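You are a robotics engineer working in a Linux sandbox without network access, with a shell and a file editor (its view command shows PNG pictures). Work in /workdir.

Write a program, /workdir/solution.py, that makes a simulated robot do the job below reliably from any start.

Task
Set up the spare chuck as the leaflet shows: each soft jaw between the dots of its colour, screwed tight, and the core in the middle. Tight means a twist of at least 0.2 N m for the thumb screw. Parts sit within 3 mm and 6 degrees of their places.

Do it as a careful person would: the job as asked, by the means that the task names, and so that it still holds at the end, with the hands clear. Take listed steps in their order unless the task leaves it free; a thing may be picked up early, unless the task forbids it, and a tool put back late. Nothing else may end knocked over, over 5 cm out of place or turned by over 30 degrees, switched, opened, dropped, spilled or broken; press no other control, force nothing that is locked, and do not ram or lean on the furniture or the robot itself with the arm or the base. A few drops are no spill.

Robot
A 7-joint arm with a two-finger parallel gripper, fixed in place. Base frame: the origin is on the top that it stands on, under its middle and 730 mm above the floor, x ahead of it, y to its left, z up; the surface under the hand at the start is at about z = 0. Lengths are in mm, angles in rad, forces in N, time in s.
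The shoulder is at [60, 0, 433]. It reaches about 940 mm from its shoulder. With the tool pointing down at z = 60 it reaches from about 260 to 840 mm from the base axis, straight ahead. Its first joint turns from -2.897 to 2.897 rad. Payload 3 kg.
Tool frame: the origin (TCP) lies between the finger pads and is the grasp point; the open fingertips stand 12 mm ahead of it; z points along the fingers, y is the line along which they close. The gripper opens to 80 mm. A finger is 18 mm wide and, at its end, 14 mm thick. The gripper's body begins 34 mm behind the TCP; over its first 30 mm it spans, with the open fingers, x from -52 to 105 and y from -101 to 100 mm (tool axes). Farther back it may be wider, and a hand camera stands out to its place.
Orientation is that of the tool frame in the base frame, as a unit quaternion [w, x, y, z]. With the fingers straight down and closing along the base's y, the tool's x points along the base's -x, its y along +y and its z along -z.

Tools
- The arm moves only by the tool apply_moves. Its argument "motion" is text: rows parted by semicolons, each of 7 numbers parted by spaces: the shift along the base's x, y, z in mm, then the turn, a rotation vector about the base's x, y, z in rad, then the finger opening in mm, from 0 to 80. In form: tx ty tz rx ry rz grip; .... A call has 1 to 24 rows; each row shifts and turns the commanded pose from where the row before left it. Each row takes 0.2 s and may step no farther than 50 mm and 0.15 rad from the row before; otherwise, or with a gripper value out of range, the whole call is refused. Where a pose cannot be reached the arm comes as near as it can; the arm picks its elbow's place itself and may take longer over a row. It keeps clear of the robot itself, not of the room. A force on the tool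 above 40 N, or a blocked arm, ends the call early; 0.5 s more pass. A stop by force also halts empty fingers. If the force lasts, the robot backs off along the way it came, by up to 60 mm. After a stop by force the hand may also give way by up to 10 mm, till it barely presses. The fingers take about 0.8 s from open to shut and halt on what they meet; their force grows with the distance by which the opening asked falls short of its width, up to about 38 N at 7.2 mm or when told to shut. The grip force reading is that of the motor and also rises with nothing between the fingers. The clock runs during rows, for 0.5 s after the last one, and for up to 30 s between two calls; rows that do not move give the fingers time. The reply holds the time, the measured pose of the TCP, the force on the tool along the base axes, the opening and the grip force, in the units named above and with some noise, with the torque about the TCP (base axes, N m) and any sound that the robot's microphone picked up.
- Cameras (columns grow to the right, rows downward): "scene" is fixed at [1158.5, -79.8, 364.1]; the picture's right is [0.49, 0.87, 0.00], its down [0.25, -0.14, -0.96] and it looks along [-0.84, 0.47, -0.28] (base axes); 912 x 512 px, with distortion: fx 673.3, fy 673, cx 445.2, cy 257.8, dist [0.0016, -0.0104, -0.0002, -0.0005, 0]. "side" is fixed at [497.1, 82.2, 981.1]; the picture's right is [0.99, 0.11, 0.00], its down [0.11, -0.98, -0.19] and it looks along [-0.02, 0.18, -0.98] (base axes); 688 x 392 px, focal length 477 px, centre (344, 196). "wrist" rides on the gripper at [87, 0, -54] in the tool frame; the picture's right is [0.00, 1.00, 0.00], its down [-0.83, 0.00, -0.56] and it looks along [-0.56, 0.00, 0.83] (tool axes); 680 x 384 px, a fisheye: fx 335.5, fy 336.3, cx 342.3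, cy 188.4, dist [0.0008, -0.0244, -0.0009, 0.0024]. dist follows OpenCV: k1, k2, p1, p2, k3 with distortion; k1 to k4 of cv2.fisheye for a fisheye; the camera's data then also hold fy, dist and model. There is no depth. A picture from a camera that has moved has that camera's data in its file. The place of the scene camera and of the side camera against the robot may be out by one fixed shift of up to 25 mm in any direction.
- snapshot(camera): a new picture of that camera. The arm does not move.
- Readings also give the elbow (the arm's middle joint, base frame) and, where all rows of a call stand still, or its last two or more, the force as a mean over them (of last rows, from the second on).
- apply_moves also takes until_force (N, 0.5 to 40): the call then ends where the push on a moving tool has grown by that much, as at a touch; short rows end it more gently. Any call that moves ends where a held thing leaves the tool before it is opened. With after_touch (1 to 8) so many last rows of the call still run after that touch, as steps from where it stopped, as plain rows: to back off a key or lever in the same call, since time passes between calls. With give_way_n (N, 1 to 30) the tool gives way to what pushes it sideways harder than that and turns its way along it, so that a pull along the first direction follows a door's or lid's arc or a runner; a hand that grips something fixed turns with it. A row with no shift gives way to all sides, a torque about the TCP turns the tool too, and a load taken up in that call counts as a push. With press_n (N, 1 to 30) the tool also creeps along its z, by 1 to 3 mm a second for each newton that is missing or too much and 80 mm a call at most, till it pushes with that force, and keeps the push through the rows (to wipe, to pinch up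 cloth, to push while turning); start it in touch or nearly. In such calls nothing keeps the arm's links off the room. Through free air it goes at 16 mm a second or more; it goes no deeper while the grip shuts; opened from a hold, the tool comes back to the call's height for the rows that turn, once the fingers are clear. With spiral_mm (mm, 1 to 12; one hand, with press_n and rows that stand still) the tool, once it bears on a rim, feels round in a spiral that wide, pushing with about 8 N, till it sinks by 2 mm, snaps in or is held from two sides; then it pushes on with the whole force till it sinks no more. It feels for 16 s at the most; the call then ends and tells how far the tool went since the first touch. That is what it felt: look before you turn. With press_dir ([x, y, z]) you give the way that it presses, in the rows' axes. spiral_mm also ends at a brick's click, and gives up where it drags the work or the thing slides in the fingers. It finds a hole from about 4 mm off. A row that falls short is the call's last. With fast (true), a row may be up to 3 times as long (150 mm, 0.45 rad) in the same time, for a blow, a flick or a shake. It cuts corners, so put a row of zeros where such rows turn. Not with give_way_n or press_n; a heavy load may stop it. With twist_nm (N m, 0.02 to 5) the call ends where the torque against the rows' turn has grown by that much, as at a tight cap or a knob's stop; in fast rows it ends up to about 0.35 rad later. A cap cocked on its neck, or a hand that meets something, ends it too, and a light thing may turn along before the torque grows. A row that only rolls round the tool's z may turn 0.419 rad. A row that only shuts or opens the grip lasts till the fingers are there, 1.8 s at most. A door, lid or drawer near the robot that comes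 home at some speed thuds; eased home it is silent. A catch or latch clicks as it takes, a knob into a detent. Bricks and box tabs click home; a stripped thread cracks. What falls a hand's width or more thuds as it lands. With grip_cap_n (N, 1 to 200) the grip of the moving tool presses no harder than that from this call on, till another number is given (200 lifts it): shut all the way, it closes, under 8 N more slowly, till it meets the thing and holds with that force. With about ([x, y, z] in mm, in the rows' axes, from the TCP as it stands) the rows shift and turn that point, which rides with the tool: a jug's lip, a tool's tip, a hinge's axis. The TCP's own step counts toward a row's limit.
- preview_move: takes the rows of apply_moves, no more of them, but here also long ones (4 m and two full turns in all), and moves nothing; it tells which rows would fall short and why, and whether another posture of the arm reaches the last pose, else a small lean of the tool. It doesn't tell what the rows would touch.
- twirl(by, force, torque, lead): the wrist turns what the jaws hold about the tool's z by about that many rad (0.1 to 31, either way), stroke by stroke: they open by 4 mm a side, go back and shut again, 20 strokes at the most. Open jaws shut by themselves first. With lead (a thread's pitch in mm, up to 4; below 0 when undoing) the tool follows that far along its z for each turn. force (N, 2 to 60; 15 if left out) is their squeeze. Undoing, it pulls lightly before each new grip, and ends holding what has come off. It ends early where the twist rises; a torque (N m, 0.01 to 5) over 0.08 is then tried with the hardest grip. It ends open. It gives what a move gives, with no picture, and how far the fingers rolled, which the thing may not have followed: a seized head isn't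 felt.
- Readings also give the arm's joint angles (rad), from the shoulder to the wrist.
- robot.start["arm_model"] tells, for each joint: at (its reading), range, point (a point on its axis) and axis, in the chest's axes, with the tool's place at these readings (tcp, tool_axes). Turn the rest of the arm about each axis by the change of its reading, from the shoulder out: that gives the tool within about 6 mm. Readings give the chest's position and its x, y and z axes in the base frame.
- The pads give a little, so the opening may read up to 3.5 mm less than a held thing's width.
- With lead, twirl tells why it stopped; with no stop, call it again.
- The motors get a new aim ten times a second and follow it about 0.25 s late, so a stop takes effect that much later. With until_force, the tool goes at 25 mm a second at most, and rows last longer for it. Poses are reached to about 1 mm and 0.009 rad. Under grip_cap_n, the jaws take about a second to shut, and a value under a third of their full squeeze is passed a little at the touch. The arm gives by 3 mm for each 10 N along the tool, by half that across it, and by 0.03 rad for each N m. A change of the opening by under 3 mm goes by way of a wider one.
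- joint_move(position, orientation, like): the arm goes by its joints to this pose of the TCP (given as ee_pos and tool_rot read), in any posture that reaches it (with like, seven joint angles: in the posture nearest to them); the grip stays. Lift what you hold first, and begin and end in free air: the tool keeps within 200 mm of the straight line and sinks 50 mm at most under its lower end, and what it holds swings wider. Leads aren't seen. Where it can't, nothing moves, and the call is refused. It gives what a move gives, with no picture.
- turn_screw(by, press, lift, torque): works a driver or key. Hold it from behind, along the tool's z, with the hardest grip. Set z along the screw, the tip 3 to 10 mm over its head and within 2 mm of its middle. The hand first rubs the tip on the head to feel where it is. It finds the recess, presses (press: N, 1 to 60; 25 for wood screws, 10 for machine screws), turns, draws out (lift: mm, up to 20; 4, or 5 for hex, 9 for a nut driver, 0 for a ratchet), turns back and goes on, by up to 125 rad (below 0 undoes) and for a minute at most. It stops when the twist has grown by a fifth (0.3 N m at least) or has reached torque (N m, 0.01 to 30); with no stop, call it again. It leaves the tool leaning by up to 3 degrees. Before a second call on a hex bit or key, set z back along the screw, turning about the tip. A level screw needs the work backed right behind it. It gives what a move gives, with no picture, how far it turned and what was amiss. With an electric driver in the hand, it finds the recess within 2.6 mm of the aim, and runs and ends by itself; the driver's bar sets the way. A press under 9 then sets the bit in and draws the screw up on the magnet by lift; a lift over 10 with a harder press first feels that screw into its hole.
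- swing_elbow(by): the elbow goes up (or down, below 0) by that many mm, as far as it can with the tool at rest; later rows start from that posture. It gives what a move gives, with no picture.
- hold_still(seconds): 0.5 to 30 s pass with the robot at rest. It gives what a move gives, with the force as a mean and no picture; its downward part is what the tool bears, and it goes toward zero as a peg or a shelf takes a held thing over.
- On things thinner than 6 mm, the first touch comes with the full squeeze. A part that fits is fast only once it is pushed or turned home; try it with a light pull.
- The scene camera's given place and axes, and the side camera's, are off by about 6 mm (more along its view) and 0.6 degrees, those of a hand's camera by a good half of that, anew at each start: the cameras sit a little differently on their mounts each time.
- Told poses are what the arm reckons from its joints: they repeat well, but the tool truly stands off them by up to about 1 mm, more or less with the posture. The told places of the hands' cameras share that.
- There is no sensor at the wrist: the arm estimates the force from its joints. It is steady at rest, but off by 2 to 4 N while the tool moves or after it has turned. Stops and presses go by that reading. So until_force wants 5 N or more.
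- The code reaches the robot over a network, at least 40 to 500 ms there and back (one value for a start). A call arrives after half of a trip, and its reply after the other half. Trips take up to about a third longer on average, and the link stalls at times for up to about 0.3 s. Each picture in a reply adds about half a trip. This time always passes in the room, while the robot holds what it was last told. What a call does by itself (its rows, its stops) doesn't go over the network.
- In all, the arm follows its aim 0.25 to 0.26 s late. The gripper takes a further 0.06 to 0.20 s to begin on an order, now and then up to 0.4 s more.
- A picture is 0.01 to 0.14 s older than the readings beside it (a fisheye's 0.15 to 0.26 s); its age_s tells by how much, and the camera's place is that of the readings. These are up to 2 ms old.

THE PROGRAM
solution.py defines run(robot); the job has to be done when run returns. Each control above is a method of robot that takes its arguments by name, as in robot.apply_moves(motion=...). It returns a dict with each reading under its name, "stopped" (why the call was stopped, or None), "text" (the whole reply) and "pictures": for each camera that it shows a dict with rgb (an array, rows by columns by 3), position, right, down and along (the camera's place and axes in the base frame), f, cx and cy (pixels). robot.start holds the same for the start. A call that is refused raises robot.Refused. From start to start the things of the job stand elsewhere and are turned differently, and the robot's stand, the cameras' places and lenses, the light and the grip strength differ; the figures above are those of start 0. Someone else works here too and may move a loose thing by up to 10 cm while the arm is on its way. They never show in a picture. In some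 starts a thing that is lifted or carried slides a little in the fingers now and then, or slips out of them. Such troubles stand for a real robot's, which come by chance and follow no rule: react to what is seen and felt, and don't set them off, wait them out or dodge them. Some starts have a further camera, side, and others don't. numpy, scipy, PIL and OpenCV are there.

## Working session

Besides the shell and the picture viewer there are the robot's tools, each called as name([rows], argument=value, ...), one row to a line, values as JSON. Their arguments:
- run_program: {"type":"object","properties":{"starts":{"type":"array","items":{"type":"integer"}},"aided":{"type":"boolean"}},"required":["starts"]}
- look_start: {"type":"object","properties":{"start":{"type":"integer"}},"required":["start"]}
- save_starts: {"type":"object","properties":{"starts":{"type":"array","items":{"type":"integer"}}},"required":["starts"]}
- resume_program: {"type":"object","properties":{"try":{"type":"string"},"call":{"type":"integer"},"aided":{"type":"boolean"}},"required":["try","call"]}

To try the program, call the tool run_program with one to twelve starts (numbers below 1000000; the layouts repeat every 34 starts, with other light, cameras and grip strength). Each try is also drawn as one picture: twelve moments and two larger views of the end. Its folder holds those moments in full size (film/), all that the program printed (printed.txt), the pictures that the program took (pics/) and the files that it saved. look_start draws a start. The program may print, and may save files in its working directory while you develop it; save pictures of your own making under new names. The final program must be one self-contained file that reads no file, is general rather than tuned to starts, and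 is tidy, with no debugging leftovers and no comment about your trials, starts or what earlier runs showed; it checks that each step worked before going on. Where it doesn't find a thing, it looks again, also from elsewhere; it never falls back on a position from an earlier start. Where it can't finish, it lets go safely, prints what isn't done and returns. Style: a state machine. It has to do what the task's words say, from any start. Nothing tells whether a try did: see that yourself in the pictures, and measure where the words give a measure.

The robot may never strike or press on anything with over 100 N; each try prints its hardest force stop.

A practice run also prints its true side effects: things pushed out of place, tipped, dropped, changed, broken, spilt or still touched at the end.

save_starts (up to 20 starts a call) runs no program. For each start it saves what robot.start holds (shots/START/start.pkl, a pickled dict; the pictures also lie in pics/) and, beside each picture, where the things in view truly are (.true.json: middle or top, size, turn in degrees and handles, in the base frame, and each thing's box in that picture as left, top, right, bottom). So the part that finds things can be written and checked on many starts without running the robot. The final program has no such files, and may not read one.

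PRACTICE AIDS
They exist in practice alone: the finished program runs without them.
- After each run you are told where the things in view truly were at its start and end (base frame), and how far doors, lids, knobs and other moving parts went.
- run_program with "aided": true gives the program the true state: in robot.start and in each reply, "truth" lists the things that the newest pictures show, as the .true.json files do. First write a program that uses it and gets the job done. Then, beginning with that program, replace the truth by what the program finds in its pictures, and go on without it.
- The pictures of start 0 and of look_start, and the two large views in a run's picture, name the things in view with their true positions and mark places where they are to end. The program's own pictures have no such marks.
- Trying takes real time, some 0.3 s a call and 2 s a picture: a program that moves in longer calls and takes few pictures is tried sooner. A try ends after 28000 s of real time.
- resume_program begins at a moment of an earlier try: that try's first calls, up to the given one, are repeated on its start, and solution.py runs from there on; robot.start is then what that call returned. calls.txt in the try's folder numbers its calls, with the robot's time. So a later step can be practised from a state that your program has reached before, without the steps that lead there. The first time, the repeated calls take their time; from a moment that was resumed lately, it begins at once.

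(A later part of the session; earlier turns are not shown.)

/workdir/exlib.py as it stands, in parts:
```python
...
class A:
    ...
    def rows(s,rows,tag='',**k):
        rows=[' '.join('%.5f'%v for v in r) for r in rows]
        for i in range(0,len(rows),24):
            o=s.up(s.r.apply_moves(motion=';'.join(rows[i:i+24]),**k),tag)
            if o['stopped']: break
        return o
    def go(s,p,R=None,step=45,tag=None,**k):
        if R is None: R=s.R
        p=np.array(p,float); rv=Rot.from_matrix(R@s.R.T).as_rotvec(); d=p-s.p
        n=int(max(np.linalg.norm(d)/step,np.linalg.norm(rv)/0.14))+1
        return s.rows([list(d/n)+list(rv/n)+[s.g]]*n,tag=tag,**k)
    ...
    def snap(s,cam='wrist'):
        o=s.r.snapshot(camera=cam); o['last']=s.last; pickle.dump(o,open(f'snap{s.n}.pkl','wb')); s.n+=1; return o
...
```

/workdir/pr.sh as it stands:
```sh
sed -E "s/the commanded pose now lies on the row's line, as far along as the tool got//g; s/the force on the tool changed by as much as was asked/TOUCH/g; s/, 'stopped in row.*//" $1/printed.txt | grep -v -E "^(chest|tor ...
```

run_program(starts=[0,3,5,9])

```text
start 0: the program ran to its end; ended at 63 s after 18 calls; force stops 0; side effects: none; picture: runs/007_start0/film.png
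truly, at the start (base frame, mm): depth stop middle [714.0, 424.0, 28.0], turned 119.0 degrees; tenon block middle [434.0, 145.0, 11.0], turned -151.0 degrees; red soft jaw middle [222.0, 347.0, 20.0], turned -126.0 degrees; tenon block middle [105.0, 332.0, 19.0], turned -16.0 degrees; yellow soft jaw middle [170.0, 348.0, 20.0], turned 90.0 degrees; tenon block middle [294.0, 138.0, 6.0], turned -10.0 degrees; blue soft jaw middle [343.0, 366.0, 20.0], turned 67.0 degrees; round mould core middle [740.0, 370.0, 35.0], turned 0.0 degrees; thumb screw middle [640.0, 250.0, 33.0], turned 0.0 degrees; thumb screw middle [705.0, 250.0, 33.0], turned 0.0 degrees; thumb screw middle [770.0, 250.0, 33.0], turned 0.0 degrees; spare chuck middle [470.0, 290.0, 35.0], turned 0.0 degrees; chuck kit board middle [470.0, 320.0, 21.0], turned 0.0 degrees
truly, at the end (base frame, mm): depth stop middle [714.0, 424.0, 28.0], turned 119.0 degrees; tenon block middle [434.0, 145.0, 11.0], turned -151.0 degrees; red soft jaw middle [222.0, 347.0, 20.0], turned -126.0 degrees; tenon block middle [105.0, 332.0, 19.0], turned -16.0 degrees; yellow soft jaw middle [170.0, 348.0, 20.0], turned 90.0 degrees; tenon block middle [294.0, 138.0, 6.0], turned -10.0 degrees; blue soft jaw middle [343.0, 366.0, 20.0], turned 67.0 degrees; round mould core middle [740.0, 370.0, 35.0], turned 0.0 degrees; thumb screw middle [640.0, 250.0, 33.0], turned 0.0 degrees; thumb screw middle [705.0, 250.0, 33.0], turned 0.0 degrees; thumb screw middle [770.0, 250.0, 33.0], turned 0.0 degrees; spare chuck middle [470.0, 290.0, 35.0], turned 0.0 degrees; chuck kit board middle [470.0, 320.0, 21.0], turned 0.0 degrees
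dq [-0.12  0.06 -0.04 -0.3  -0.01  0.24 -0.16] dt 1.3 real 0.7 errq [ 40.   3. -40.  -3.   2.   5.  -2.] errp [ 0.1  -0.21 -0.62] []
dq [ 0.16 -0.    0.04  0.   -0.   -0.01  0.  ] dt 1.8 real 0.7 errq [-62.   2.  59.  -3.   2.   3.  -5.] errp [ 0.31 -1.27  0.08] []
dq [ 0.46 -0.   -0.06  0.   -0.   -0.    0.01] dt 1.4 real 0.7 errq [-263.    0.  264.   -1.   -5.    3.    7.] errp [-0.23 -0.72 -0.32] []
dq [ 0.26  0.   -0.26  0.    0.01 -0.   -3.31] dt 5.9 real 2.5 errq [-267.   -3.  265.    2.    0.   -2.    1.] errp [ 0.06 -0.22  0.48] []
dq [-0.93  0.1  -0.27 -0.    0.   -0.1   5.1 ] dt 7.6 real 4.4 errq [ 103.   -1. -103.   -1.   17.    4.   -9.] errp [ 0.08 -0.01  0.  ] []
dq [ 1.3   0.    0.1   0.   -0.02 -0.    0.01] dt 3.1 real 2.0 errq [-55.  -2.  54.   4.  -5.  -5.   5.] errp [-0.04 -0.23 -0.1 ] []
dq [-0.45  0.    0.45 -0.    0.01  0.01 -0.  ] dt 1.6 real 0.9 errq [ 49.  -2. -50.   2.  10.  -3.  -8.] errp [ 0.07 -0.11 -0.3 ] []
dq [-0.05  0.   -0.45 -0.    0.99 -0.54 -1.79] dt 3.1 real 1.5 errq [-49.  -1.  45.   0. -19.   2.  14.] errp [ 0.02 -0.43 -0.23] []
dq [ 0.05  0.   -0.04  0.   -1.98 -0.   -0.01] dt 3.5 real 2.2 errq [ 47.  -1. -47.   0.  -5.  -3.   5.] errp [-0.13  0.19  0.27] []
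dq [-0.05  0.    0.05  0.    1.    0.54  2.  ] dt 3.4 real 1.6 errq [ 74.   1. -75.  -1.  14.   0.  -7.] errp [ 0.35 -0.24  0.  ] []
roll 35.9 [558.5 154.4 304.6] F [-1.9, 0.3, -1.3] T [0.14, 0.55, -0.04] w 80.2 0.0 {}
   dt 3.1999999999999957 [0.059, 0.103, 0.241, 2.299, -0.04, 0.745, -3.414]
roll 39.0 [558.5 154.2 304.9] F [3.3, -1.9, 2.2] T [0.19, -0.13, -0.05] w 80.2 0.0 {}
   dt 3.1000000000000014 [0.33, 0.101, -0.03, 2.297, 0.005, 0.749, 2.009]
roll 42.1 [559.3 154.2 305.1] F [-3.0, 0.7, -2.2] T [-0.05, 0.57, -0.03] w 80.2 0.1 {}
   dt 3.1000000000000014 [0.03, 0.106, 0.271, 2.297, -0.049, 0.745, -3.253]
roll 45.2 [559.3 154.2 305. ] F [3.1, -1.6, 3.5] T [0.21, -0.3, 0.04] w 80.2 0.0 {}
   dt 3.1000000000000014 [0.302, 0.103, -0.002, 2.293, 0.0, 0.75, 2.007]
roll 48.8 [559.  154.7 304.9] F [-6.3, 3.1, -6.0] T [-0.27, 0.59, -0.08] w 80.2 0.0 {}
   dt 3.5999999999999943 [-0.003, 0.108, 0.305, 2.295, -0.056, 0.749, -3.4]
roll 52.1 [558.8 154.6 305.3] F [6.8, -4.0, 5.2] T [0.4, -0.47, -0.12] w 80.2 0.0 {}
   dt 3.3000000000000043 [0.286, 0.101, 0.016, 2.295, -0.012, 0.749, 2.018]
hold real 5.274968862533569
snap real 3.5650548934936523
cpu 0.7093455791473389 total 37.95647120475769 1797987052.3793032

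start 3: the program ran to its end; ended at 62 s after 18 calls; force stops 0; side effects: none; picture: runs/007_start3/film.png
truly, at the start (base frame, mm): depth stop middle [602.0, 196.0, 28.0], turned -56.0 degrees; tenon block middle [198.0, 168.0, 19.0], turned -110.0 degrees; red soft jaw middle [235.0, 348.0, 20.0], turned 90.0 degrees; tenon block middle [241.0, 411.0, 19.0], turned 54.0 degrees; yellow soft jaw middle [125.0, 330.0, 20.0], turned -89.0 degrees; tenon block middle [345.0, 332.0, 19.0], turned 41.0 degrees; blue soft jaw middle [300.0, 348.0, 20.0], turned 90.0 degrees; round mould core middle [729.0, 359.0, 35.0], turned -125.0 degrees; thumb screw middle [640.0, 250.0, 33.0], turned 0.0 degrees; thumb screw middle [705.0, 250.0, 33.0], turned 0.0 degrees; thumb screw middle [770.0, 250.0, 33.0], turned 0.0 degrees; spare chuck middle [470.0, 290.0, 35.0], turned 0.0 degrees; chuck kit board middle [470.0, 320.0, 21.0], turned 0.0 degrees
truly, at the end (base frame, mm): depth stop middle [602.0, 196.0, 28.0], turned -56.0 degrees; tenon block middle [198.0, 168.0, 19.0], turned -110.0 degrees; red soft jaw middle [235.0, 348.0, 20.0], turned 90.0 degrees; tenon block middle [241.0, 411.0, 19.0], turned 54.0 degrees; yellow soft jaw middle [125.0, 330.0, 20.0], turned -89.0 degrees; tenon block middle [345.0, 332.0, 19.0], turned 41.0 degrees; blue soft jaw middle [300.0, 348.0, 20.0], turned 90.0 degrees; round mould core middle [729.0, 359.0, 35.0], turned -125.0 degrees; thumb screw middle [640.0, 250.0, 33.0], turned 0.0 degrees; thumb screw middle [705.0, 250.0, 33.0], turned 0.0 degrees; thumb screw middle [770.0, 250.0, 33.0], turned 0.0 degrees; spare chuck middle [470.0, 290.0, 35.0], turned 0.0 degrees; chuck kit board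 middle [470.0, 320.0, 21.0], turned 0.0 degrees
dq [-0.14  0.05 -0.03 -0.09 -0.    0.04 -0.17] dt 1.7 real 1.1 errq [ 58.   0. -56.   0.   0.   0.   3.] errp [-0.21  1.37  0.03] []
dq [ 0.14  0.    0.06  0.    0.    0.   -0.  ] dt 1.9 real 1.0 errq [-46.  -2.  44.   2.   0.   0.   0.] errp [-0.4  -0.99 -0.27] []
dq [ 0.45  0.   -0.04 -0.    0.    0.    0.  ] dt 1.3 real 0.8 errq [-247.    0.  250.    0.   -9.    1.   10.] errp [-0.63 -0.04 -0.37] []
dq [ 0.25  0.   -0.25  0.    0.01 -0.   -3.31] dt 6.0 real 2.5 errq [-253.    0.  253.    2.   -5.   -2.    7.] errp [ 0.34 -0.61 -0.27] []
dq [-0.95  0.1  -0.25 -0.    0.01 -0.1   5.09] dt 7.5 real 4.0 errq [ 97.   1. -98.   0.  16.   0. -15.] errp [-0.38 -0.16 -0.35] []
dq [ 1.3  -0.    0.1   0.   -0.02  0.    0.02] dt 3.0 real 1.9 errq [-69.  -1.  72.  -1. -16.   4.  12.] errp [-0.5   0.2   0.25] []
dq [-0.43  0.    0.43  0.    0.02 -0.   -0.01] dt 1.5 real 0.8 errq [ 16.  -2. -15.   2.   3.  -2.  -8.] errp [-0.1  -0.21  0.23] []
dq [-0.02  0.   -0.48 -0.    1.   -0.54 -1.79] dt 3.2 real 1.7 errq [-91.  -1.  91.   0. -10.  -5.   5.] errp [ 0.48 -0.51  0.37] []
dq [ 0.09  0.   -0.09  0.   -1.99  0.01 -0.01] dt 3.4 real 2.1 errq [ 37.   1. -35.   0.   5.   1.   2.] errp [ 0.34  0.16 -0.04] []
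dq [-0.04 -0.    0.04  0.    0.99  0.54  2.  ] dt 3.4 real 1.5 errq [ 67.   1. -66.   0.  10.  -2.  -9.] errp [ 0.15 -0.03 -0.35] []
roll 36.1 [559.4 154.2 304.6] F [0.1, -2.2, 3.9] T [-0.05, 0.16, 0.08] w 79.9 0.0 {}
   dt 3.200000000000003 [0.051, 0.105, 0.25, 2.297, -0.031, 0.742, -3.426]
roll 39.2 [558.7 154.5 305.1] F [-1.1, 1.4, -2.6] T [-0.09, -0.1, 0.05] w 79.9 0.1 {}
   dt 3.1000000000000014 [0.323, 0.099, -0.024, 2.299, 0.012, 0.742, 2.0]
roll 42.3 [558.6 154.4 304.7] F [0.5, -2.5, 3.8] T [-0.09, 0.21, 0.02] w 79.9 0.1 {}
   dt 3.0999999999999943 [0.023, 0.105, 0.278, 2.299, -0.037, 0.742, -3.266]
roll 45.5 [558.9 154.  304.8] F [-1.6, 1.9, -0.9] T [-0.12, -0.26, 0.06] w 79.9 0.0 {}
   dt 3.200000000000003 [0.297, 0.099, 0.003, 2.3, -0.003, 0.738, 2.007]
roll 48.6 [559.1 154.  304.8] F [2.1, -4.7, 4.2] T [0.24, 0.48, 0.03] w 79.9 0.1 {}
   dt 3.1000000000000014 [-0.009, 0.105, 0.307, 2.302, -0.038, 0.735, -3.417]
roll 51.8 [558.8 154.2 304.6] F [-2.0, 3.9, -4.7] T [-0.14, -0.33, -0.02] w 79.9 0.0 {}
   dt 3.1999999999999957 [0.278, 0.098, 0.021, 2.304, 0.003, 0.733, 2.002]
hold real 4.395856142044067
snap real 2.702960968017578
cpu 0.7177631855010986 total 36.26958250999451 1797987049.7086117

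start 5: the program ran to its end; ended at 65 s after 18 calls; force stops 0; side effects: none; picture: runs/007_start5/film.png
truly, at the start (base frame, mm): depth stop middle [337.0, 234.0, 28.0], turned -145.0 degrees; tenon block middle [364.0, 187.0, 19.0], turned -18.0 degrees; red soft jaw middle [255.0, 367.0, 20.0], turned -87.0 degrees; tenon block middle [359.0, 344.0, 19.0], turned 52.0 degrees; yellow soft jaw middle [102.0, 358.0, 20.0], turned 38.0 degrees; tenon block middle [225.0, 192.0, 19.0], turned -130.0 degrees; blue soft jaw middle [300.0, 348.0, 20.0], turned 90.0 degrees; round mould core middle [740.0, 370.0, 35.0], turned 0.0 degrees; thumb screw middle [640.0, 250.0, 33.0], turned 0.0 degrees; thumb screw middle [705.0, 250.0, 33.0], turned 0.0 degrees; thumb screw middle [770.0, 250.0, 33.0], turned 0.0 degrees; spare chuck middle [470.0, 290.0, 35.0], turned 0.0 degrees; chuck kit board middle [470.0, 320.0, 21.0], turned 0.0 degrees
truly, at the end (base frame, mm): depth stop middle [337.0, 234.0, 28.0], turned -145.0 degrees; tenon block middle [364.0, 187.0, 19.0], turned -18.0 degrees; red soft jaw middle [255.0, 367.0, 20.0], turned -87.0 degrees; tenon block middle [359.0, 344.0, 19.0], turned 52.0 degrees; yellow soft jaw middle [102.0, 358.0, 20.0], turned 38.0 degrees; tenon block middle [225.0, 192.0, 19.0], turned -130.0 degrees; blue soft jaw middle [300.0, 348.0, 20.0], turned 90.0 degrees; round mould core middle [740.0, 370.0, 35.0], turned 0.0 degrees; thumb screw middle [640.0, 250.0, 33.0], turned 0.0 degrees; thumb screw middle [705.0, 250.0, 33.0], turned 0.0 degrees; thumb screw middle [770.0, 250.0, 33.0], turned 0.0 degrees; spare chuck middle [470.0, 290.0, 35.0], turned 0.0 degrees; chuck kit board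 middle [470.0, 320.0, 21.0], turned 0.0 degrees
dq [-0.24  0.19 -0.04 -0.3  -0.01  0.1  -0.27] dt 1.3 real 0.8 errq [ 112.    3. -113.   -5.    3.    6.   -5.] errp [ 0.32 -0.87 -0.64] []
dq [ 0.09 -0.    0.11  0.   -0.   -0.01  0.01] dt 2.0 real 1.1 errq [ 9.  0. -9. -1.  0.  1.  0.] errp [-0.07 -0.02 -0.04] []
dq [ 0.39  0.    0.01  0.    0.   -0.    0.  ] dt 1.6 real 0.9 errq [-197.    0.  197.    0.   -7.    3.    5.] errp [-0.44 -0.17 -0.44] []
dq [ 0.2   0.   -0.2   0.    0.01 -0.   -3.3 ] dt 6.1 real 3.5 errq [-211.    2.  209.   -1.    3.    3.    0.] errp [ 0.25 -0.11  0.06] []
dq [-0.99  0.1  -0.21  0.   -0.   -0.1   5.1 ] dt 7.8 real 4.3 errq [ 110.    1. -110.   -1.   21.    2.  -13.] errp [-0.09 -0.51  0.18] []
dq [ 1.29 -0.    0.11  0.   -0.02 -0.    0.01] dt 3.2 real 2.5 errq [-139.    1.  141.   -1.  -28.    4.   24.] errp [-0.73  0.59  0.08] []
dq [-0.36 -0.    0.36  0.    0.03 -0.   -0.02] dt 1.5 real 0.7 errq [ 37.  -2. -37.   0.   9.   2.  -8.] errp [ 0.07 -0.41 -0.12] []
dq [-0.04  0.   -0.46  0.    0.99 -0.54 -1.79] dt 3.3 real 1.8 errq [-105.   -1.  105.    4.  -30.   -8.   19.] errp [-0.03 -0.17 -0.17] []
dq [ 0.1   0.   -0.1  -0.   -1.97  0.01 -0.02] dt 3.7 real 2.1 errq [ 4.  1. -2. -1.  0.  2.  2.] errp [-0.03  0.42 -0.39] []
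dq [-0.   -0.    0.    0.    1.    0.54  2.  ] dt 3.6 real 1.7 errq [ 37.  -1. -37.   0.   7.   4.  -2.] errp [-0.15  0.1   0.38] []
roll 37.5 [558.4 154.6 304.8] F [-1.3, 13.6, 7.4] T [-1.2, 0.07, 0.43] w 79.9 0.1 {}
   dt 3.3999999999999986 [0.031, 0.103, 0.269, 2.3, -0.04, 0.74, -3.407]
roll 40.9 [558.9 154.4 304.7] F [3.2, -10.4, -4.2] T [0.91, 0.02, -0.11] w 79.9 0.0 {}
   dt 3.3999999999999986 [0.305, 0.101, -0.003, 2.297, -0.007, 0.744, 2.014]
roll 44.2 [558.8 154.2 304.6] F [-1.5, 14.7, 5.2] T [-1.25, 0.03, 0.46] w 79.9 0.1 {}
   dt 3.3000000000000043 [0.014, 0.105, 0.286, 2.302, -0.054, 0.737, -3.243]
roll 47.5 [558.5 154.3 304.6] F [3.6, -9.7, -1.9] T [0.71, 0.11, -0.25] w 79.9 0.3 {}
   dt 3.299999999999997 [0.286, 0.099, 0.014, 2.302, -0.014, 0.738, 2.023]
roll 50.8 [558.8 154.6 305.1] F [-6.6, 23.3, 6.9] T [-1.9, -0.11, 0.67] w 79.9 0.0 {}
   dt 3.299999999999997 [-0.01, 0.103, 0.312, 2.302, -0.059, 0.737, -3.398]
roll 54.1 [558.8 154.1 304.9] F [5.4, -24.6, -5.1] T [2.18, 0.04, -0.73] w 79.9 0.0 {}
   dt 3.3000000000000043 [0.272, 0.099, 0.03, 2.3, -0.019, 0.74, 2.025]
hold real 4.9362709522247314
snap real 3.017049551010132
cpu 0.5283036231994629 total 39.723090171813965 1797987051.4003487

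start 9: the program ran to its end; ended at 69 s after 18 calls; force stops 0; side effects: none; picture: runs/007_start9/film.png
truly, at the start (base frame, mm): depth stop middle [560.0, 446.0, 28.0], turned -178.0 degrees; tenon block middle [230.0, 139.0, 6.0], turned 139.0 degrees; red soft jaw middle [235.0, 348.0, 20.0], turned 90.0 degrees; tenon block middle [303.0, 444.0, 19.0], turned -64.0 degrees; yellow soft jaw middle [76.0, 360.0, 20.0], turned -91.0 degrees; tenon block middle [273.0, 263.0, 19.0], turned 115.0 degrees; blue soft jaw middle [318.0, 336.0, 20.0], turned -39.0 degrees; round mould core middle [740.0, 370.0, 35.0], turned 0.0 degrees; thumb screw middle [640.0, 250.0, 33.0], turned 0.0 degrees; thumb screw middle [705.0, 250.0, 33.0], turned 0.0 degrees; thumb screw middle [770.0, 250.0, 33.0], turned 0.0 degrees; spare chuck middle [470.0, 290.0, 35.0], turned 0.0 degrees; chuck kit board middle [470.0, 320.0, 21.0], turned 0.0 degrees
truly, at the end (base frame, mm): depth stop middle [560.0, 446.0, 28.0], turned -178.0 degrees; tenon block middle [230.0, 139.0, 6.0], turned 139.0 degrees; red soft jaw middle [235.0, 348.0, 20.0], turned 90.0 degrees; tenon block middle [303.0, 444.0, 19.0], turned -64.0 degrees; yellow soft jaw middle [76.0, 360.0, 20.0], turned -91.0 degrees; tenon block middle [273.0, 263.0, 19.0], turned 115.0 degrees; blue soft jaw middle [318.0, 336.0, 20.0], turned -39.0 degrees; round mould core middle [740.0, 370.0, 35.0], turned 0.0 degrees; thumb screw middle [640.0, 250.0, 33.0], turned 0.0 degrees; thumb screw middle [705.0, 250.0, 33.0], turned 0.0 degrees; thumb screw middle [770.0, 250.0, 33.0], turned 0.0 degrees; spare chuck middle [470.0, 290.0, 35.0], turned 0.0 degrees; chuck kit board middle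 [470.0, 320.0, 21.0], turned 0.0 degrees
 253.    2.   -2.   -4.    1.] errp [ 0.17 -0.74 -0.09] []
dq [-0.95  0.1  -0.25 -0.    0.   -0.1   5.1 ] dt 7.9 real 4.2 errq [ 113.    1. -115.    0.   17.   -2.   -9.] errp [-0.42 -0.27 -0.18] []
dq [ 1.29 -0.    0.12  0.   -0.02  0.    0.01] dt 3.2 real 2.1 errq [-36.   1.  35.   0.  -3.  -2.   1.] errp [-0.4   0.37 -0.48] []
dq [-0.46 -0.    0.46  0.    0.    0.   -0.  ] dt 1.8 real 1.1 errq [ 11.   1. -10.  -1.  -7.   2.   5.] errp [0.03 0.16 0.01] []
dq [-0.01 -0.   -0.49  0.    1.01 -0.54 -1.8 ] dt 3.4 real 1.7 errq [-108.   -1.  108.    4.  -19.  -12.    9.] errp [ 0.13 -0.48  0.08] []
dq [ 0.11  0.   -0.11 -0.   -1.98  0.01 -0.01] dt 3.7 real 2.8 errq [ 16.  -1. -17.   2.   7.  -3.  -7.] errp [ 0.4  -0.41 -0.13] []
dq [-0.02  0.    0.02 -0.    0.99  0.54  2.01] dt 3.7 real 2.0 errq [ 51.  -1. -51.   2.   9.  -3.  -5.] errp [-0.58 -0.16 -0.08] []
roll 38.6 [558.9 155.  304.9] F [-3.9, -1.9, 1.1] T [0.16, -0.44, -0.13] w 80.0 0.0 {}
   dt 3.3999999999999986 [0.038, 0.105, 0.264, 2.299, -0.035, 0.742, -3.421]
roll 42.1 [558.6 154.4 304.7] F [4.1, 2.5, -1.2] T [-0.43, 0.23, 0.06] w 80.0 0.1 {}
   dt 3.5 [0.316, 0.098, -0.016, 2.304, 0.002, 0.733, 1.998]
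roll 45.4 [559.1 154.6 304.8] F [-4.2, -1.5, 2.6] T [0.17, -0.5, -0.1] w 80.0 0.0 {}
   dt 3.299999999999997 [0.019, 0.103, 0.279, 2.304, -0.031, 0.733, -3.271]
roll 48.8 [558.9 154.3 304.7] F [4.0, 2.2, -0.6] T [-0.44, 0.32, 0.24] w 80.0 0.1 {}
   dt 3.3999999999999986 [0.293, 0.098, 0.005, 2.306, 0.009, 0.73, 2.0]
roll 52.5 [558.8 154.7 304.6] F [-6.7, -3.8, 2.1] T [0.55, -0.61, -0.3] w 80.0 0.2 {'stopped': 'stopped in row 8: the torque grew by the amount asked; the commanded pose is now the measured one', 'stopped in row 8': 'the torque grew by the amount asked; the commanded pose is now the measured one'}
   dt 3.700000000000003 [0.133, 0.101, 0.168, 2.302, -0.016, 0.735, -0.979]
roll 58.0 [559.3 155.  307.4] F [7.2, 2.2, -2.2] T [-0.3, 0.66, 0.26] w 80.0 0.1 {'stopped': 'stopped in row 10: the torque grew by the amount asked; the commanded pose is now the measured one', 'out of reach, approached as far as the arm can': 'row 10 (row 10: joint 2, 7 at its end (1 is at the shoulder); short by 1.0 mm and 0.279 rad)', 'stopped in row 10': 'the torque grew by the amount asked; the commanded pose is now the measured one'}
   dt 5.5 [1.698, 1.262, -1.649, 2.197, 1.292, 1.447, 2.08]
hold real 6.046585321426392
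snap real 2.9514148235321045
cpu 0.5115664005279541 total 41.394243478775024 1797987050.7078938
```

```bash
cd /workdir; ls runs; sh pr.sh runs/007_start0; tail -qn 3 runs/0{08,09,10}*/printed.txt; python3 -c "
import numpy as np,time
r0=time.time(); x=np.random.rand(300,300); [np.sin(x) for i in range(500)]; print('cpu',time.time()-r0)"
```

```text
003_start0
004_start0
005_start0
006_start0
007_start0
007_start3
007_start5
007_start9
dq [-0.12  0.06 -0.04 -0.3  -0.01  0.24 -0.16] dt 1.3 real 0.7 errq [ 40.   3. -40.  -3.   2.   5.  -2.] errp [ 0.1  -0.21 -0.62] []
dq [ 0.16 -0.    0.04  0.   -0.   -0.01  0.  ] dt 1.8 real 0.7 errq [-62.   2.  59.  -3.   2.   3.  -5.] errp [ 0.31 -1.27  0.08] []
dq [ 0.46 -0.   -0.06  0.   -0.   -0.    0.01] dt 1.4 real 0.7 errq [-263.    0.  264.   -1.   -5.    3.    7.] errp [-0.23 -0.72 -0.32] []
dq [ 0.26  0.   -0.26  0.    0.01 -0.   -3.31] dt 5.9 real 2.5 errq [-267.   -3.  265.    2.    0.   -2.    1.] errp [ 0.06 -0.22  0.48] []
dq [-0.93  0.1  -0.27 -0.    0.   -0.1   5.1 ] dt 7.6 real 4.4 errq [ 103.   -1. -103.   -1.   17.    4.   -9.] errp [ 0.08 -0.01  0.  ] []
dq [ 1.3   0.    0.1   0.   -0.02 -0.    0.01] dt 3.1 real 2.0 errq [-55.  -2.  54.   4.  -5.  -5.   5.] errp [-0.04 -0.23 -0.1 ] []
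dq [-0.45  0.    0.45 -0.    0.01  0.01 -0.  ] dt 1.6 real 0.9 errq [ 49.  -2. -50.   2.  10.  -3.  -8.] errp [ 0.07 -0.11 -0.3 ] []
dq [-0.05  0.   -0.45 -0.    0.99 -0.54 -1.79] dt 3.1 real 1.5 errq [-49.  -1.  45.   0. -19.   2.  14.] errp [ 0.02 -0.43 -0.23] []
dq [ 0.05  0.   -0.04  0.   -1.98 -0.   -0.01] dt 3.5 real 2.2 errq [ 47.  -1. -47.   0.  -5.  -3.   5.] errp [-0.13  0.19  0.27] []
dq [-0.05  0.    0.05  0.    1.    0.54  2.  ] dt 3.4 real 1.6 errq [ 74.   1. -75.  -1.  14.   0.  -7.] errp [ 0.35 -0.24  0.  ] []
roll 35.9 [558.5 154.4 304.6] F [-1.9, 0.3, -1.3] T [0.14, 0.55, -0.04] w 80.2 0.0 {}
   dt 3.1999999999999957 [0.059, 0.103, 0.241, 2.299, -0.04, 0.745, -3.414]
roll 39.0 [558.5 154.2 304.9] F [3.3, -1.9, 2.2] T [0.19, -0.13, -0.05] w 80.2 0.0 {}
   dt 3.1000000000000014 [0.33, 0.101, -0.03, 2.297, 0.005, 0.749, 2.009]
roll 42.1 [559.3 154.2 305.1] F [-3.0, 0.7, -2.2] T [-0.05, 0.57, -0.03] w 80.2 0.1 {}
   dt 3.1000000000000014 [0.03, 0.106, 0.271, 2.297, -0.049, 0.745, -3.253]
roll 45.2 [559.3 154.2 305. ] F [3.1, -1.6, 3.5] T [0.21, -0.3, 0.04] w 80.2 0.0 {}
   dt 3.1000000000000014 [0.302, 0.103, -0.002, 2.293, 0.0, 0.75, 2.007]
roll 48.8 [559.  154.7 304.9] F [-6.3, 3.1, -6.0] T [-0.27, 0.59, -0.08] w 80.2 0.0 {}
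   dt 3.5999999999999943 [-0.003, 0.108, 0.305, 2.295, -0.056, 0.749, -3.4]
roll 52.1 [558.8 154.6 305.3] F [6.8, -4.0, 5.2] T [0.4, -0.47, -0.12] w 80.2 0.0 {}
   dt 3.3000000000000043 [0.286, 0.101, 0.016, 2.295, -0.012, 0.749, 2.018]
hold real 5.274968862533569
snap real 3.5650548934936523
cpu 0.7093455791473389 total 37.95647120475769 1797987052.3793032
cpu 0.6274609565734863tail: cannot open 'runs/008*/printed.txt' for reading: No such file or directory
tail: cannot open 'runs/009*/printed.txt' for reading: No such file or directory
tail: cannot open 'runs/010*/printed.txt' for reading: No such file or directory
```

```bash
cd /workdir; tail -12 runs/005_start0/calls.txt; cat exlib.py > solution.py; cat >> solution.py <<'E'
def run(robot):
    a=A(robot); a.g=40; f=open('log.txt','w')
    def log(*x): print(*x,file=f,flush=True)
    def roll(v,n,dz=0,**k):
        o=a.rows([[0,0,dz,0,0,-v,a.g]]*n,tag=None,**k); log('roll',v,n,o['time'],a.p,'q7',o['joint angles'][6],'q3',o['joint angles'][2],'F',o['force'],'T',o['torque'],o['width'],o.get('heard'),(o['stopped'] or '')[:50]); return o
    def grip(g,**k):
        a.g=g; o=a.rows([[0]*6+[g]],tag=None,**k); log('grip',a.p,o['force'],o['torque'],o['width'],o['grasp_force'])
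    def tr():
        for t in a.snap()['truth']:
            if t['name']=='spare chuck' or (t['name']=='thumb screw' and t['centre'][2]>60): log('   ',t['name'],t['centre'],t['yaw'],t['foot_top_z'])
    grip(40); q7=a.last['joint angles'][6]; log(q7)
    roll(-(q7+3.2)/8,8)
    for k in range(9):
        grip(0,grip_cap_n=20)
        o=roll(.4,12,twist_nm=.25)
        q=o['joint angles'][6]
        if o['stopped']: break
        grip(36); tr(); a.go(a.p-[0,0,.95]); roll(-(q+3.2)/12,12)
    tr(); grip(36); roll(-.3,3); grip(0,grip_cap_n=200)
    for i in range(14): roll(.008,1)
    tr()
    for i in range(8): roll(.03,1)
    tr(); grip(40); tr()
E
```

```text
78 96.8 s apply_moves
79 97.8 s apply_moves
80 97.8 s snapshot
81 98.8 s apply_moves
82 160.6 s twirl
83 221.4 s twirl
84 272.4 s twirl
85 333.2 s twirl
86 334.2 s apply_moves
87 335.1 s apply_moves
88 335.2 s snapshot
89 335.3 s snapshot
```

```bash
cd /workdir && ls && ls runs && cat exlib.py && echo ------- && tail -n 60 solution.py && echo ---- && cat geo.py tools_truth.py tab.py mont.py pr.sh
```

```text
cal0.npy
chk.py
exlib.py
geo.py
meas.py
mont.py
pics
pr.sh
runs
shots
solution.py
start0
tab.py
tools_truth.py
003_start0
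004_start0
005_start0
006_start0
007_start0
007_start3
007_start5
007_start9
import numpy as np, pickle
from scipy.spatial.transform import Rotation as Rot
np.set_printoptions(precision=2,suppress=True,linewidth=200)
def q2R(q): return Rot.from_quat([q[1],q[2],q[3],q[0]]).as_matrix()
def toolR(yaw,pitch=0):
    R0=np.array([[-1,0,0],[0,1,0],[0,0,-1.]])
    return Rot.from_euler('z',yaw).as_matrix()@R0@Rot.from_euler('y',pitch).as_matrix()
class A:
    def __init__(s,r): s.r=r; s.up(r.start); s.g=80 if r.start['width']>70 else 0; s.n=0
    def up(s,o,tag=None):
        s.last=o; s.p=np.array(o['ee_pos']); s.R=q2R(o['tool_rot'])
        if tag is not None:
            ex={k:v for k,v in o.items() if k not in ('text','time','ee_pos','tool_rot','force','torque','width','grasp_force','joint angles','elbow','chest position','chest axes','truth','pictures',"joints allow a turn about the tool's z of") and v is not None}
            print(tag,o['time'],s.p,'F',o['force'],'T',o['torque'],'w',o['width'],o['grasp_force'],ex)
        return o
    def rows(s,rows,tag='',**k):
        rows=[' '.join('%.5f'%v for v in r) for r in rows]
        for i in range(0,len(rows),24):
            o=s.up(s.r.apply_moves(motion=';'.join(rows[i:i+24]),**k),tag)
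            if o['stopped']: break
        return o
    def go(s,p,R=None,step=45,tag=None,**k):
        if R is None: R=s.R
        p=np.array(p,float); rv=Rot.from_matrix(R@s.R.T).as_rotvec(); d=p-s.p
        n=int(max(np.linalg.norm(d)/step,np.linalg.norm(rv)/0.14))+1
        return s.rows([list(d/n)+list(rv/n)+[s.g]]*n,tag=tag,**k)
    def fine(s,p,R,tag='fine'):
        s.go(p,R); s.go(p,R); s.go(p,R,tag=tag)
    def grip(s,g,**k):
        s.g=g; return s.rows([[0]*6+[g]],tag='grip',**k)
    def snap(s,cam='wrist'):
        o=s.r.snapshot(camera=cam); o['last']=s.last; pickle.dump(o,open(f'snap{s.n}.pkl','wb')); s.n+=1; return o
    def look(s,t,d,yaw,pitch):
        R=toolR(yaw,pitch); along=R@np.array([-.56,0,.83])
        s.go(np.array(t)-d*along-R@np.array([87,0,-54.]),R); s.r.hold_still(seconds=.5); s.snap()
    def truth(s,name):
        o=s.snap()
        for t in o.get('truth',[]):
            if name in t['name']: print('   TRUTH',t['name'],t['centre'],t['yaw'],t['tilt'],t['foot_top_z'])
    def still(s,n=2,tag='still',**k): return s.rows([[0]*6+[s.g]]*n,tag=tag,**k)
-------
def q2R(q): return Rot.from_quat([q[1],q[2],q[3],q[0]]).as_matrix()
def toolR(yaw,pitch=0):
    R0=np.array([[-1,0,0],[0,1,0],[0,0,-1.]])
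    return Rot.from_euler('z',yaw).as_matrix()@R0@Rot.from_euler('y',pitch).as_matrix()
class A:
    def __init__(s,r): s.r=r; s.up(r.start); s.g=80 if r.start['width']>70 else 0; s.n=0
    def up(s,o,tag=None):
        s.last=o; s.p=np.array(o['ee_pos']); s.R=q2R(o['tool_rot'])
        if tag is not None:
            ex={k:v for k,v in o.items() if k not in ('text','time','ee_pos','tool_rot','force','torque','width','grasp_force','joint angles','elbow','chest position','chest axes','truth','pictures',"joints allow a turn about the tool's z of") and v is not None}
            print(tag,o['time'],s.p,'F',o['force'],'T',o['torque'],'w',o['width'],o['grasp_force'],ex)
        return o
    def rows(s,rows,tag='',**k):
        rows=[' '.join('%.5f'%v for v in r) for r in rows]
        for i in range(0,len(rows),24):
            o=s.up(s.r.apply_moves(motion=';'.join(rows[i:i+24]),**k),tag)
            if o['stopped']: break
        return o
    def go(s,p,R=None,step=45,tag=None,**k):
        if R is None: R=s.R
        p=np.array(p,float); rv=Rot.from_matrix(R@s.R.T).as_rotvec(); d=p-s.p
        n=int(max(np.linalg.norm(d)/step,np.linalg.norm(rv)/0.14))+1
        return s.rows([list(d/n)+list(rv/n)+[s.g]]*n,tag=tag,**k)
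    def fine(s,p,R,tag='fine'):
        s.go(p,R); s.go(p,R); s.go(p,R,tag=tag)
    def grip(s,g,**k):
        s.g=g; return s.rows([[0]*6+[g]],tag='grip',**k)
    def snap(s,cam='wrist'):
        o=s.r.snapshot(camera=cam); o['last']=s.last; pickle.dump(o,open(f'snap{s.n}.pkl','wb')); s.n+=1; return o
    def look(s,t,d,yaw,pitch):
        R=toolR(yaw,pitch); along=R@np.array([-.56,0,.83])
        s.go(np.array(t)-d*along-R@np.array([87,0,-54.]),R); s.r.hold_still(seconds=.5); s.snap()
    def truth(s,name):
        o=s.snap()
        for t in o.get('truth',[]):
            if name in t['name']: print('   TRUTH',t['name'],t['centre'],t['yaw'],t['tilt'],t['foot_top_z'])
    def still(s,n=2,tag='still',**k): return s.rows([[0]*6+[s.g]]*n,tag=tag,**k)
def run(robot):
    a=A(robot); a.g=40; f=open('log.txt','w')
    def log(*x): print(*x,file=f,flush=True)
    def roll(v,n,dz=0,**k):
        o=a.rows([[0,0,dz,0,0,-v,a.g]]*n,tag=None,**k); log('roll',v,n,o['time'],a.p,'q7',o['joint angles'][6],'q3',o['joint angles'][2],'F',o['force'],'T',o['torque'],o['width'],o.get('heard'),(o['stopped'] or '')[:50]); return o
    def grip(g,**k):
        a.g=g; o=a.rows([[0]*6+[g]],tag=None,**k); log('grip',a.p,o['force'],o['torque'],o['width'],o['grasp_force'])
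    def tr():
        for t in a.snap()['truth']:
            if t['name']=='spare chuck' or (t['name']=='thumb screw' and t['centre'][2]>60): log('   ',t['name'],t['centre'],t['yaw'],t['foot_top_z'])
    grip(40); q7=a.last['joint angles'][6]; log(q7)
    roll(-(q7+3.2)/8,8)
    for k in range(9):
        grip(0,grip_cap_n=20)
        o=roll(.4,12,twist_nm=.25)
        q=o['joint angles'][6]
        if o['stopped']: break
        grip(36); tr(); a.go(a.p-[0,0,.95]); roll(-(q+3.2)/12,12)
    tr(); grip(36); roll(-.3,3); grip(0,grip_cap_n=200)
    for i in range(14): roll(.008,1)
    tr()
    for i in range(8): roll(.03,1)
    tr(); grip(40); tr()
----
import numpy as np,pickle,cv2
from scipy.spatial.transform import Rotation as Rot
from scipy.optimize import least_squares
np.set_printoptions(precision=3,suppress=True,linewidth=200)
def load(run,i): 
    o=pickle.load(open(f'runs/{run}/snap{i}.pkl','rb')); return list(o['pictures'].values())[0]
def campose(c,x):
    R=np.c_[c['right'],c['down'],c['along']]; U,_,V=np.linalg.svd(R);R=U@V
    return c['position']+R@x[:3],R@Rot.from_rotvec(x[3:6]).as_matrix()
def proj(c,x,P):
    p,R=campose(c,x); v=(P-p)@R
    r=np.hypot(v[...,0],v[...,1]); th=np.arctan2(r,v[...,2]); k=c['dist']; t2=th*th
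    td=th*(1+t2*(k[0]+t2*(k[1]+t2*(k[2]+t2*k[3]))))/np.maximum(r,1e-9)
    return np.stack([c['f']*td*v[...,0]+c['cx'],c['fy']*td*v[...,1]+c['cy']],-1)
def rect(c,x,ctr,z,half,res):
    g=np.arange(-half,half+1e-6,res); X,Y=np.meshgrid(g,-g)
    P=np.stack([X+ctr[0],Y+ctr[1],np.full_like(X,z)],-1); uv=proj(c,x,P).astype(np.float32)
    return cv2.remap(c['rgb'],uv[...,0],uv[...,1],cv2.INTER_CUBIC),P
def dots(g):
    out=[]
    for a in np.radians([90,210,330]):
        e=np.array([np.cos(a),np.sin(a)]);n=np.array([-e[1],e[0]])
        for s in(-1,1): out.append(e*g[0]+n*s*g[1])
    return np.array(out)
if __name__=='__main__':
    C=[load('004_start0',i) for i in range(7)]
    x=np.zeros(6); ch=np.array([470,290,50,0.]); g=np.array([58,23.])
    def D(ch,g):
        d=dots(g);c,s=np.cos(ch[3]),np.sin(ch[3]); return np.c_[d@np.array([[c,s],[-s,c]])+ch[:2],np.full(6,ch[2])]
    for it in range(4):
        obs=[]
        for i,c in enumerate(C):
            for j,d in enumerate(D(ch,g)):
                im,P=rect(c,x,d,ch[2],13,.2); f=cv2.GaussianBlur(im.astype(float),(0,0),1.5)+3; f/=f.sum(-1,keepdims=True)
                s=[f[...,0]-f[...,1]/2-f[...,2]/2,f[...,0]/2+f[...,1]/2-f[...,2],f[...,2]-f[...,0]/2-f[...,1]/2][j//2]
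                f=cv2.GaussianBlur(im.astype(float),(0,0),1.5)
                s=[f[...,0]-f[...,1]/2-f[...,2]/2,f[...,0]/2+f[...,1]/2-f[...,2],f[...,2]-f[...,0]/2-f[...,1]/2][j//2]
                m=s>(np.percentile(s,92)+np.percentile(s,30))/2
                A=m.sum()*.04; pc=P[m].mean(0); cov=np.linalg.eigvalsh(np.cov(P[m][:,:2].T))
                if cov[0]/cov[1]>.88: obs.append((i,j,proj(c,x,pc),2*np.sqrt(A/np.pi)))
        def res(v):
            d=D(v[6:10],v[10:12]); return np.concatenate([proj(C[i],v[:6],d[j])-uv for i,j,uv,_ in obs])
        r=least_squares(res,np.r_[x,ch,g],x_scale=[1,1,1,.01,.01,.01,1,1,1,.01,1,1]); x,ch,g=r.x[:6],r.x[6:10],r.x[10:]
        print(len(obs),r.x,r.fun.std(),np.mean([o[3] for o in obs]))
    print(np.sqrt(np.diag(np.linalg.inv(r.jac.T@r.jac)))*r.fun.std())
    for i in range(7): print(i,np.array([f for f,o in zip(r.fun.reshape(-1,2),obs) if o[0]==i]).round(1).tolist())
    np.save('cal0.npy',r.x)
    W=[]
    for z in (ch[2],ch[2]+12):
        im=np.mean([rect(c,x,ch,z,85,.2)[0] for c in C],0); im=np.clip(255*(im/160)**.6,0,255).astype(np.uint8)
        for k in range(0,851,50): im[k//1-25 if k else 0,:6]=255
        W.append(im)
    cv2.imwrite('pics/m.png',np.hstack(W)[...,::-1])
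    for z in (60,61,62,63,64):
        ims=[rect(c,x,ch+[0,50,0,0],z+ch[2]-50,32,.2)[0].mean(-1) for c in C]
        ims=[cv2.GaussianBlur(i,(0,0),2) for i in ims]; G=[np.stack(np.gradient(np.log(i+5))) for i in ims]
        print(z,(np.mean(G,0)**2).sum())
import json,pickle,glob
def truth(s):
    out=[]
    for c in ['scene','side','wrist']:
        try: t=json.load(open(f'shots/{s}/pics/000_{c}.true.json'))['things']
        except: continue
        for x in t:
            if not any(x['name']==y['name'] and x.get('centre')==y.get('centre') for y in out): out.append(x)
    return out
if __name__=='__main__':
  names=set()
  for s in range(34):
    st=pickle.load(open(f'shots/{s}/start.pkl','rb'))
    print('==',s,st['ee_pos'],list(st['pictures'])[2:],st['pictures']['scene']['position'],st['pictures']['wrist']['f'])
    L=[]
    for x in sorted(truth(s),key=lambda x:x['name']):
        if 'size' not in x: print(x); continue
        names.add((x['name'],tuple(x['size'])))
        if x['name'] in('spare chuck','chuck leaflet') or x['tilt']!=0 : L.append(f"{x['name']} {x['centre']} {x['yaw']} t{x['tilt']}")
    print('    ','; '.join(L))
  print(names)
from tools_truth import *
import numpy as np
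known={2:([380,-290],180),7:([470,290],0),17:None,20:None,32:None}
for s in range(34):
    T=truth(s)
    ch=[x for x in T if x['name']=='spare chuck']
    if ch: c=np.array(ch[0]['centre'][:2]); yaw=ch[0]['yaw']
    else:
        b=[x for x in T if x['name']=='chuck kit board']
        print(s,'no chuck',b and b[0]['centre'],[ (x['centre'],x['yaw']) for x in T if x['name']=='thumb screw']); 
        if not known[s]: continue
        c=np.array(known[s][0]);yaw=known[s][1]
    a=np.radians(yaw);R=np.array([[np.cos(a),np.sin(a)],[-np.sin(a),np.cos(a)]])
    f=lambda p:tuple(int(round(v)) for v in R@(np.array(p[:2])-c))
    L=[]
    for x in sorted(T,key=lambda x:x['name']):
        if x['name'] in('spare chuck','chuck kit board','lens cloth','chuck leaflet'):continue
        n={'round mould core':'C','depth stop':'D','tenon block':'T','thumb screw':'S','red soft jaw':'r','blue soft jaw':'b','yellow soft jaw':'y'}[x['name']]
        p=f(x['centre'])
        if n=='S' and p[1]==-40 : continue
        L.append(f"{n}{p[0]},{p[1]}"+(f"t{x['tilt']}" if x['tilt'] else '')+(f"[r{np.hypot(x['centre'][0]-60,x['centre'][1]):.0f}]" if not 300<np.hypot(x['centre'][0]-60,x['centre'][1])<740 else ''))
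    print(s,'base',f([60,0]),int(-yaw),' '.join(L))
import sys
from PIL import Image,ImageDraw
def mont(files,out,cols=2,scale=1.5,crop=None):
    ims=[Image.open(f).convert('RGB') for f in files]
    if crop: ims=[i.crop(crop) for i in ims]
    w,h=[int(v*scale) for v in ims[0].size]
    W=Image.new('RGB',(w*cols,h*((len(ims)+cols-1)//cols)))
    for i,(im,f) in enumerate(zip(ims,files)):
        im=im.resize((w,h),Image.BICUBIC); ImageDraw.Draw(im).text((3,3),f.split('/')[-1],fill=(255,255,0))
        W.paste(im,((i%cols)*w,(i//cols)*h))
    W.save(out)
if __name__=='__main__':
    mont(sys.argv[4:],sys.argv[1],int(sys.argv[2]),float(sys.argv[3]))
sed -E "s/the commanded pose now lies on the row's line, as far along as the tool got//g; s/the force on the tool changed by as much as was asked/TOUCH/g; s/, 'stopped in row.*//" $1/printed.txt | grep -v -E "^(chest|torque|width|grasp_force|force|time|tool_rot)" | cut -c1-${2:-260}
```

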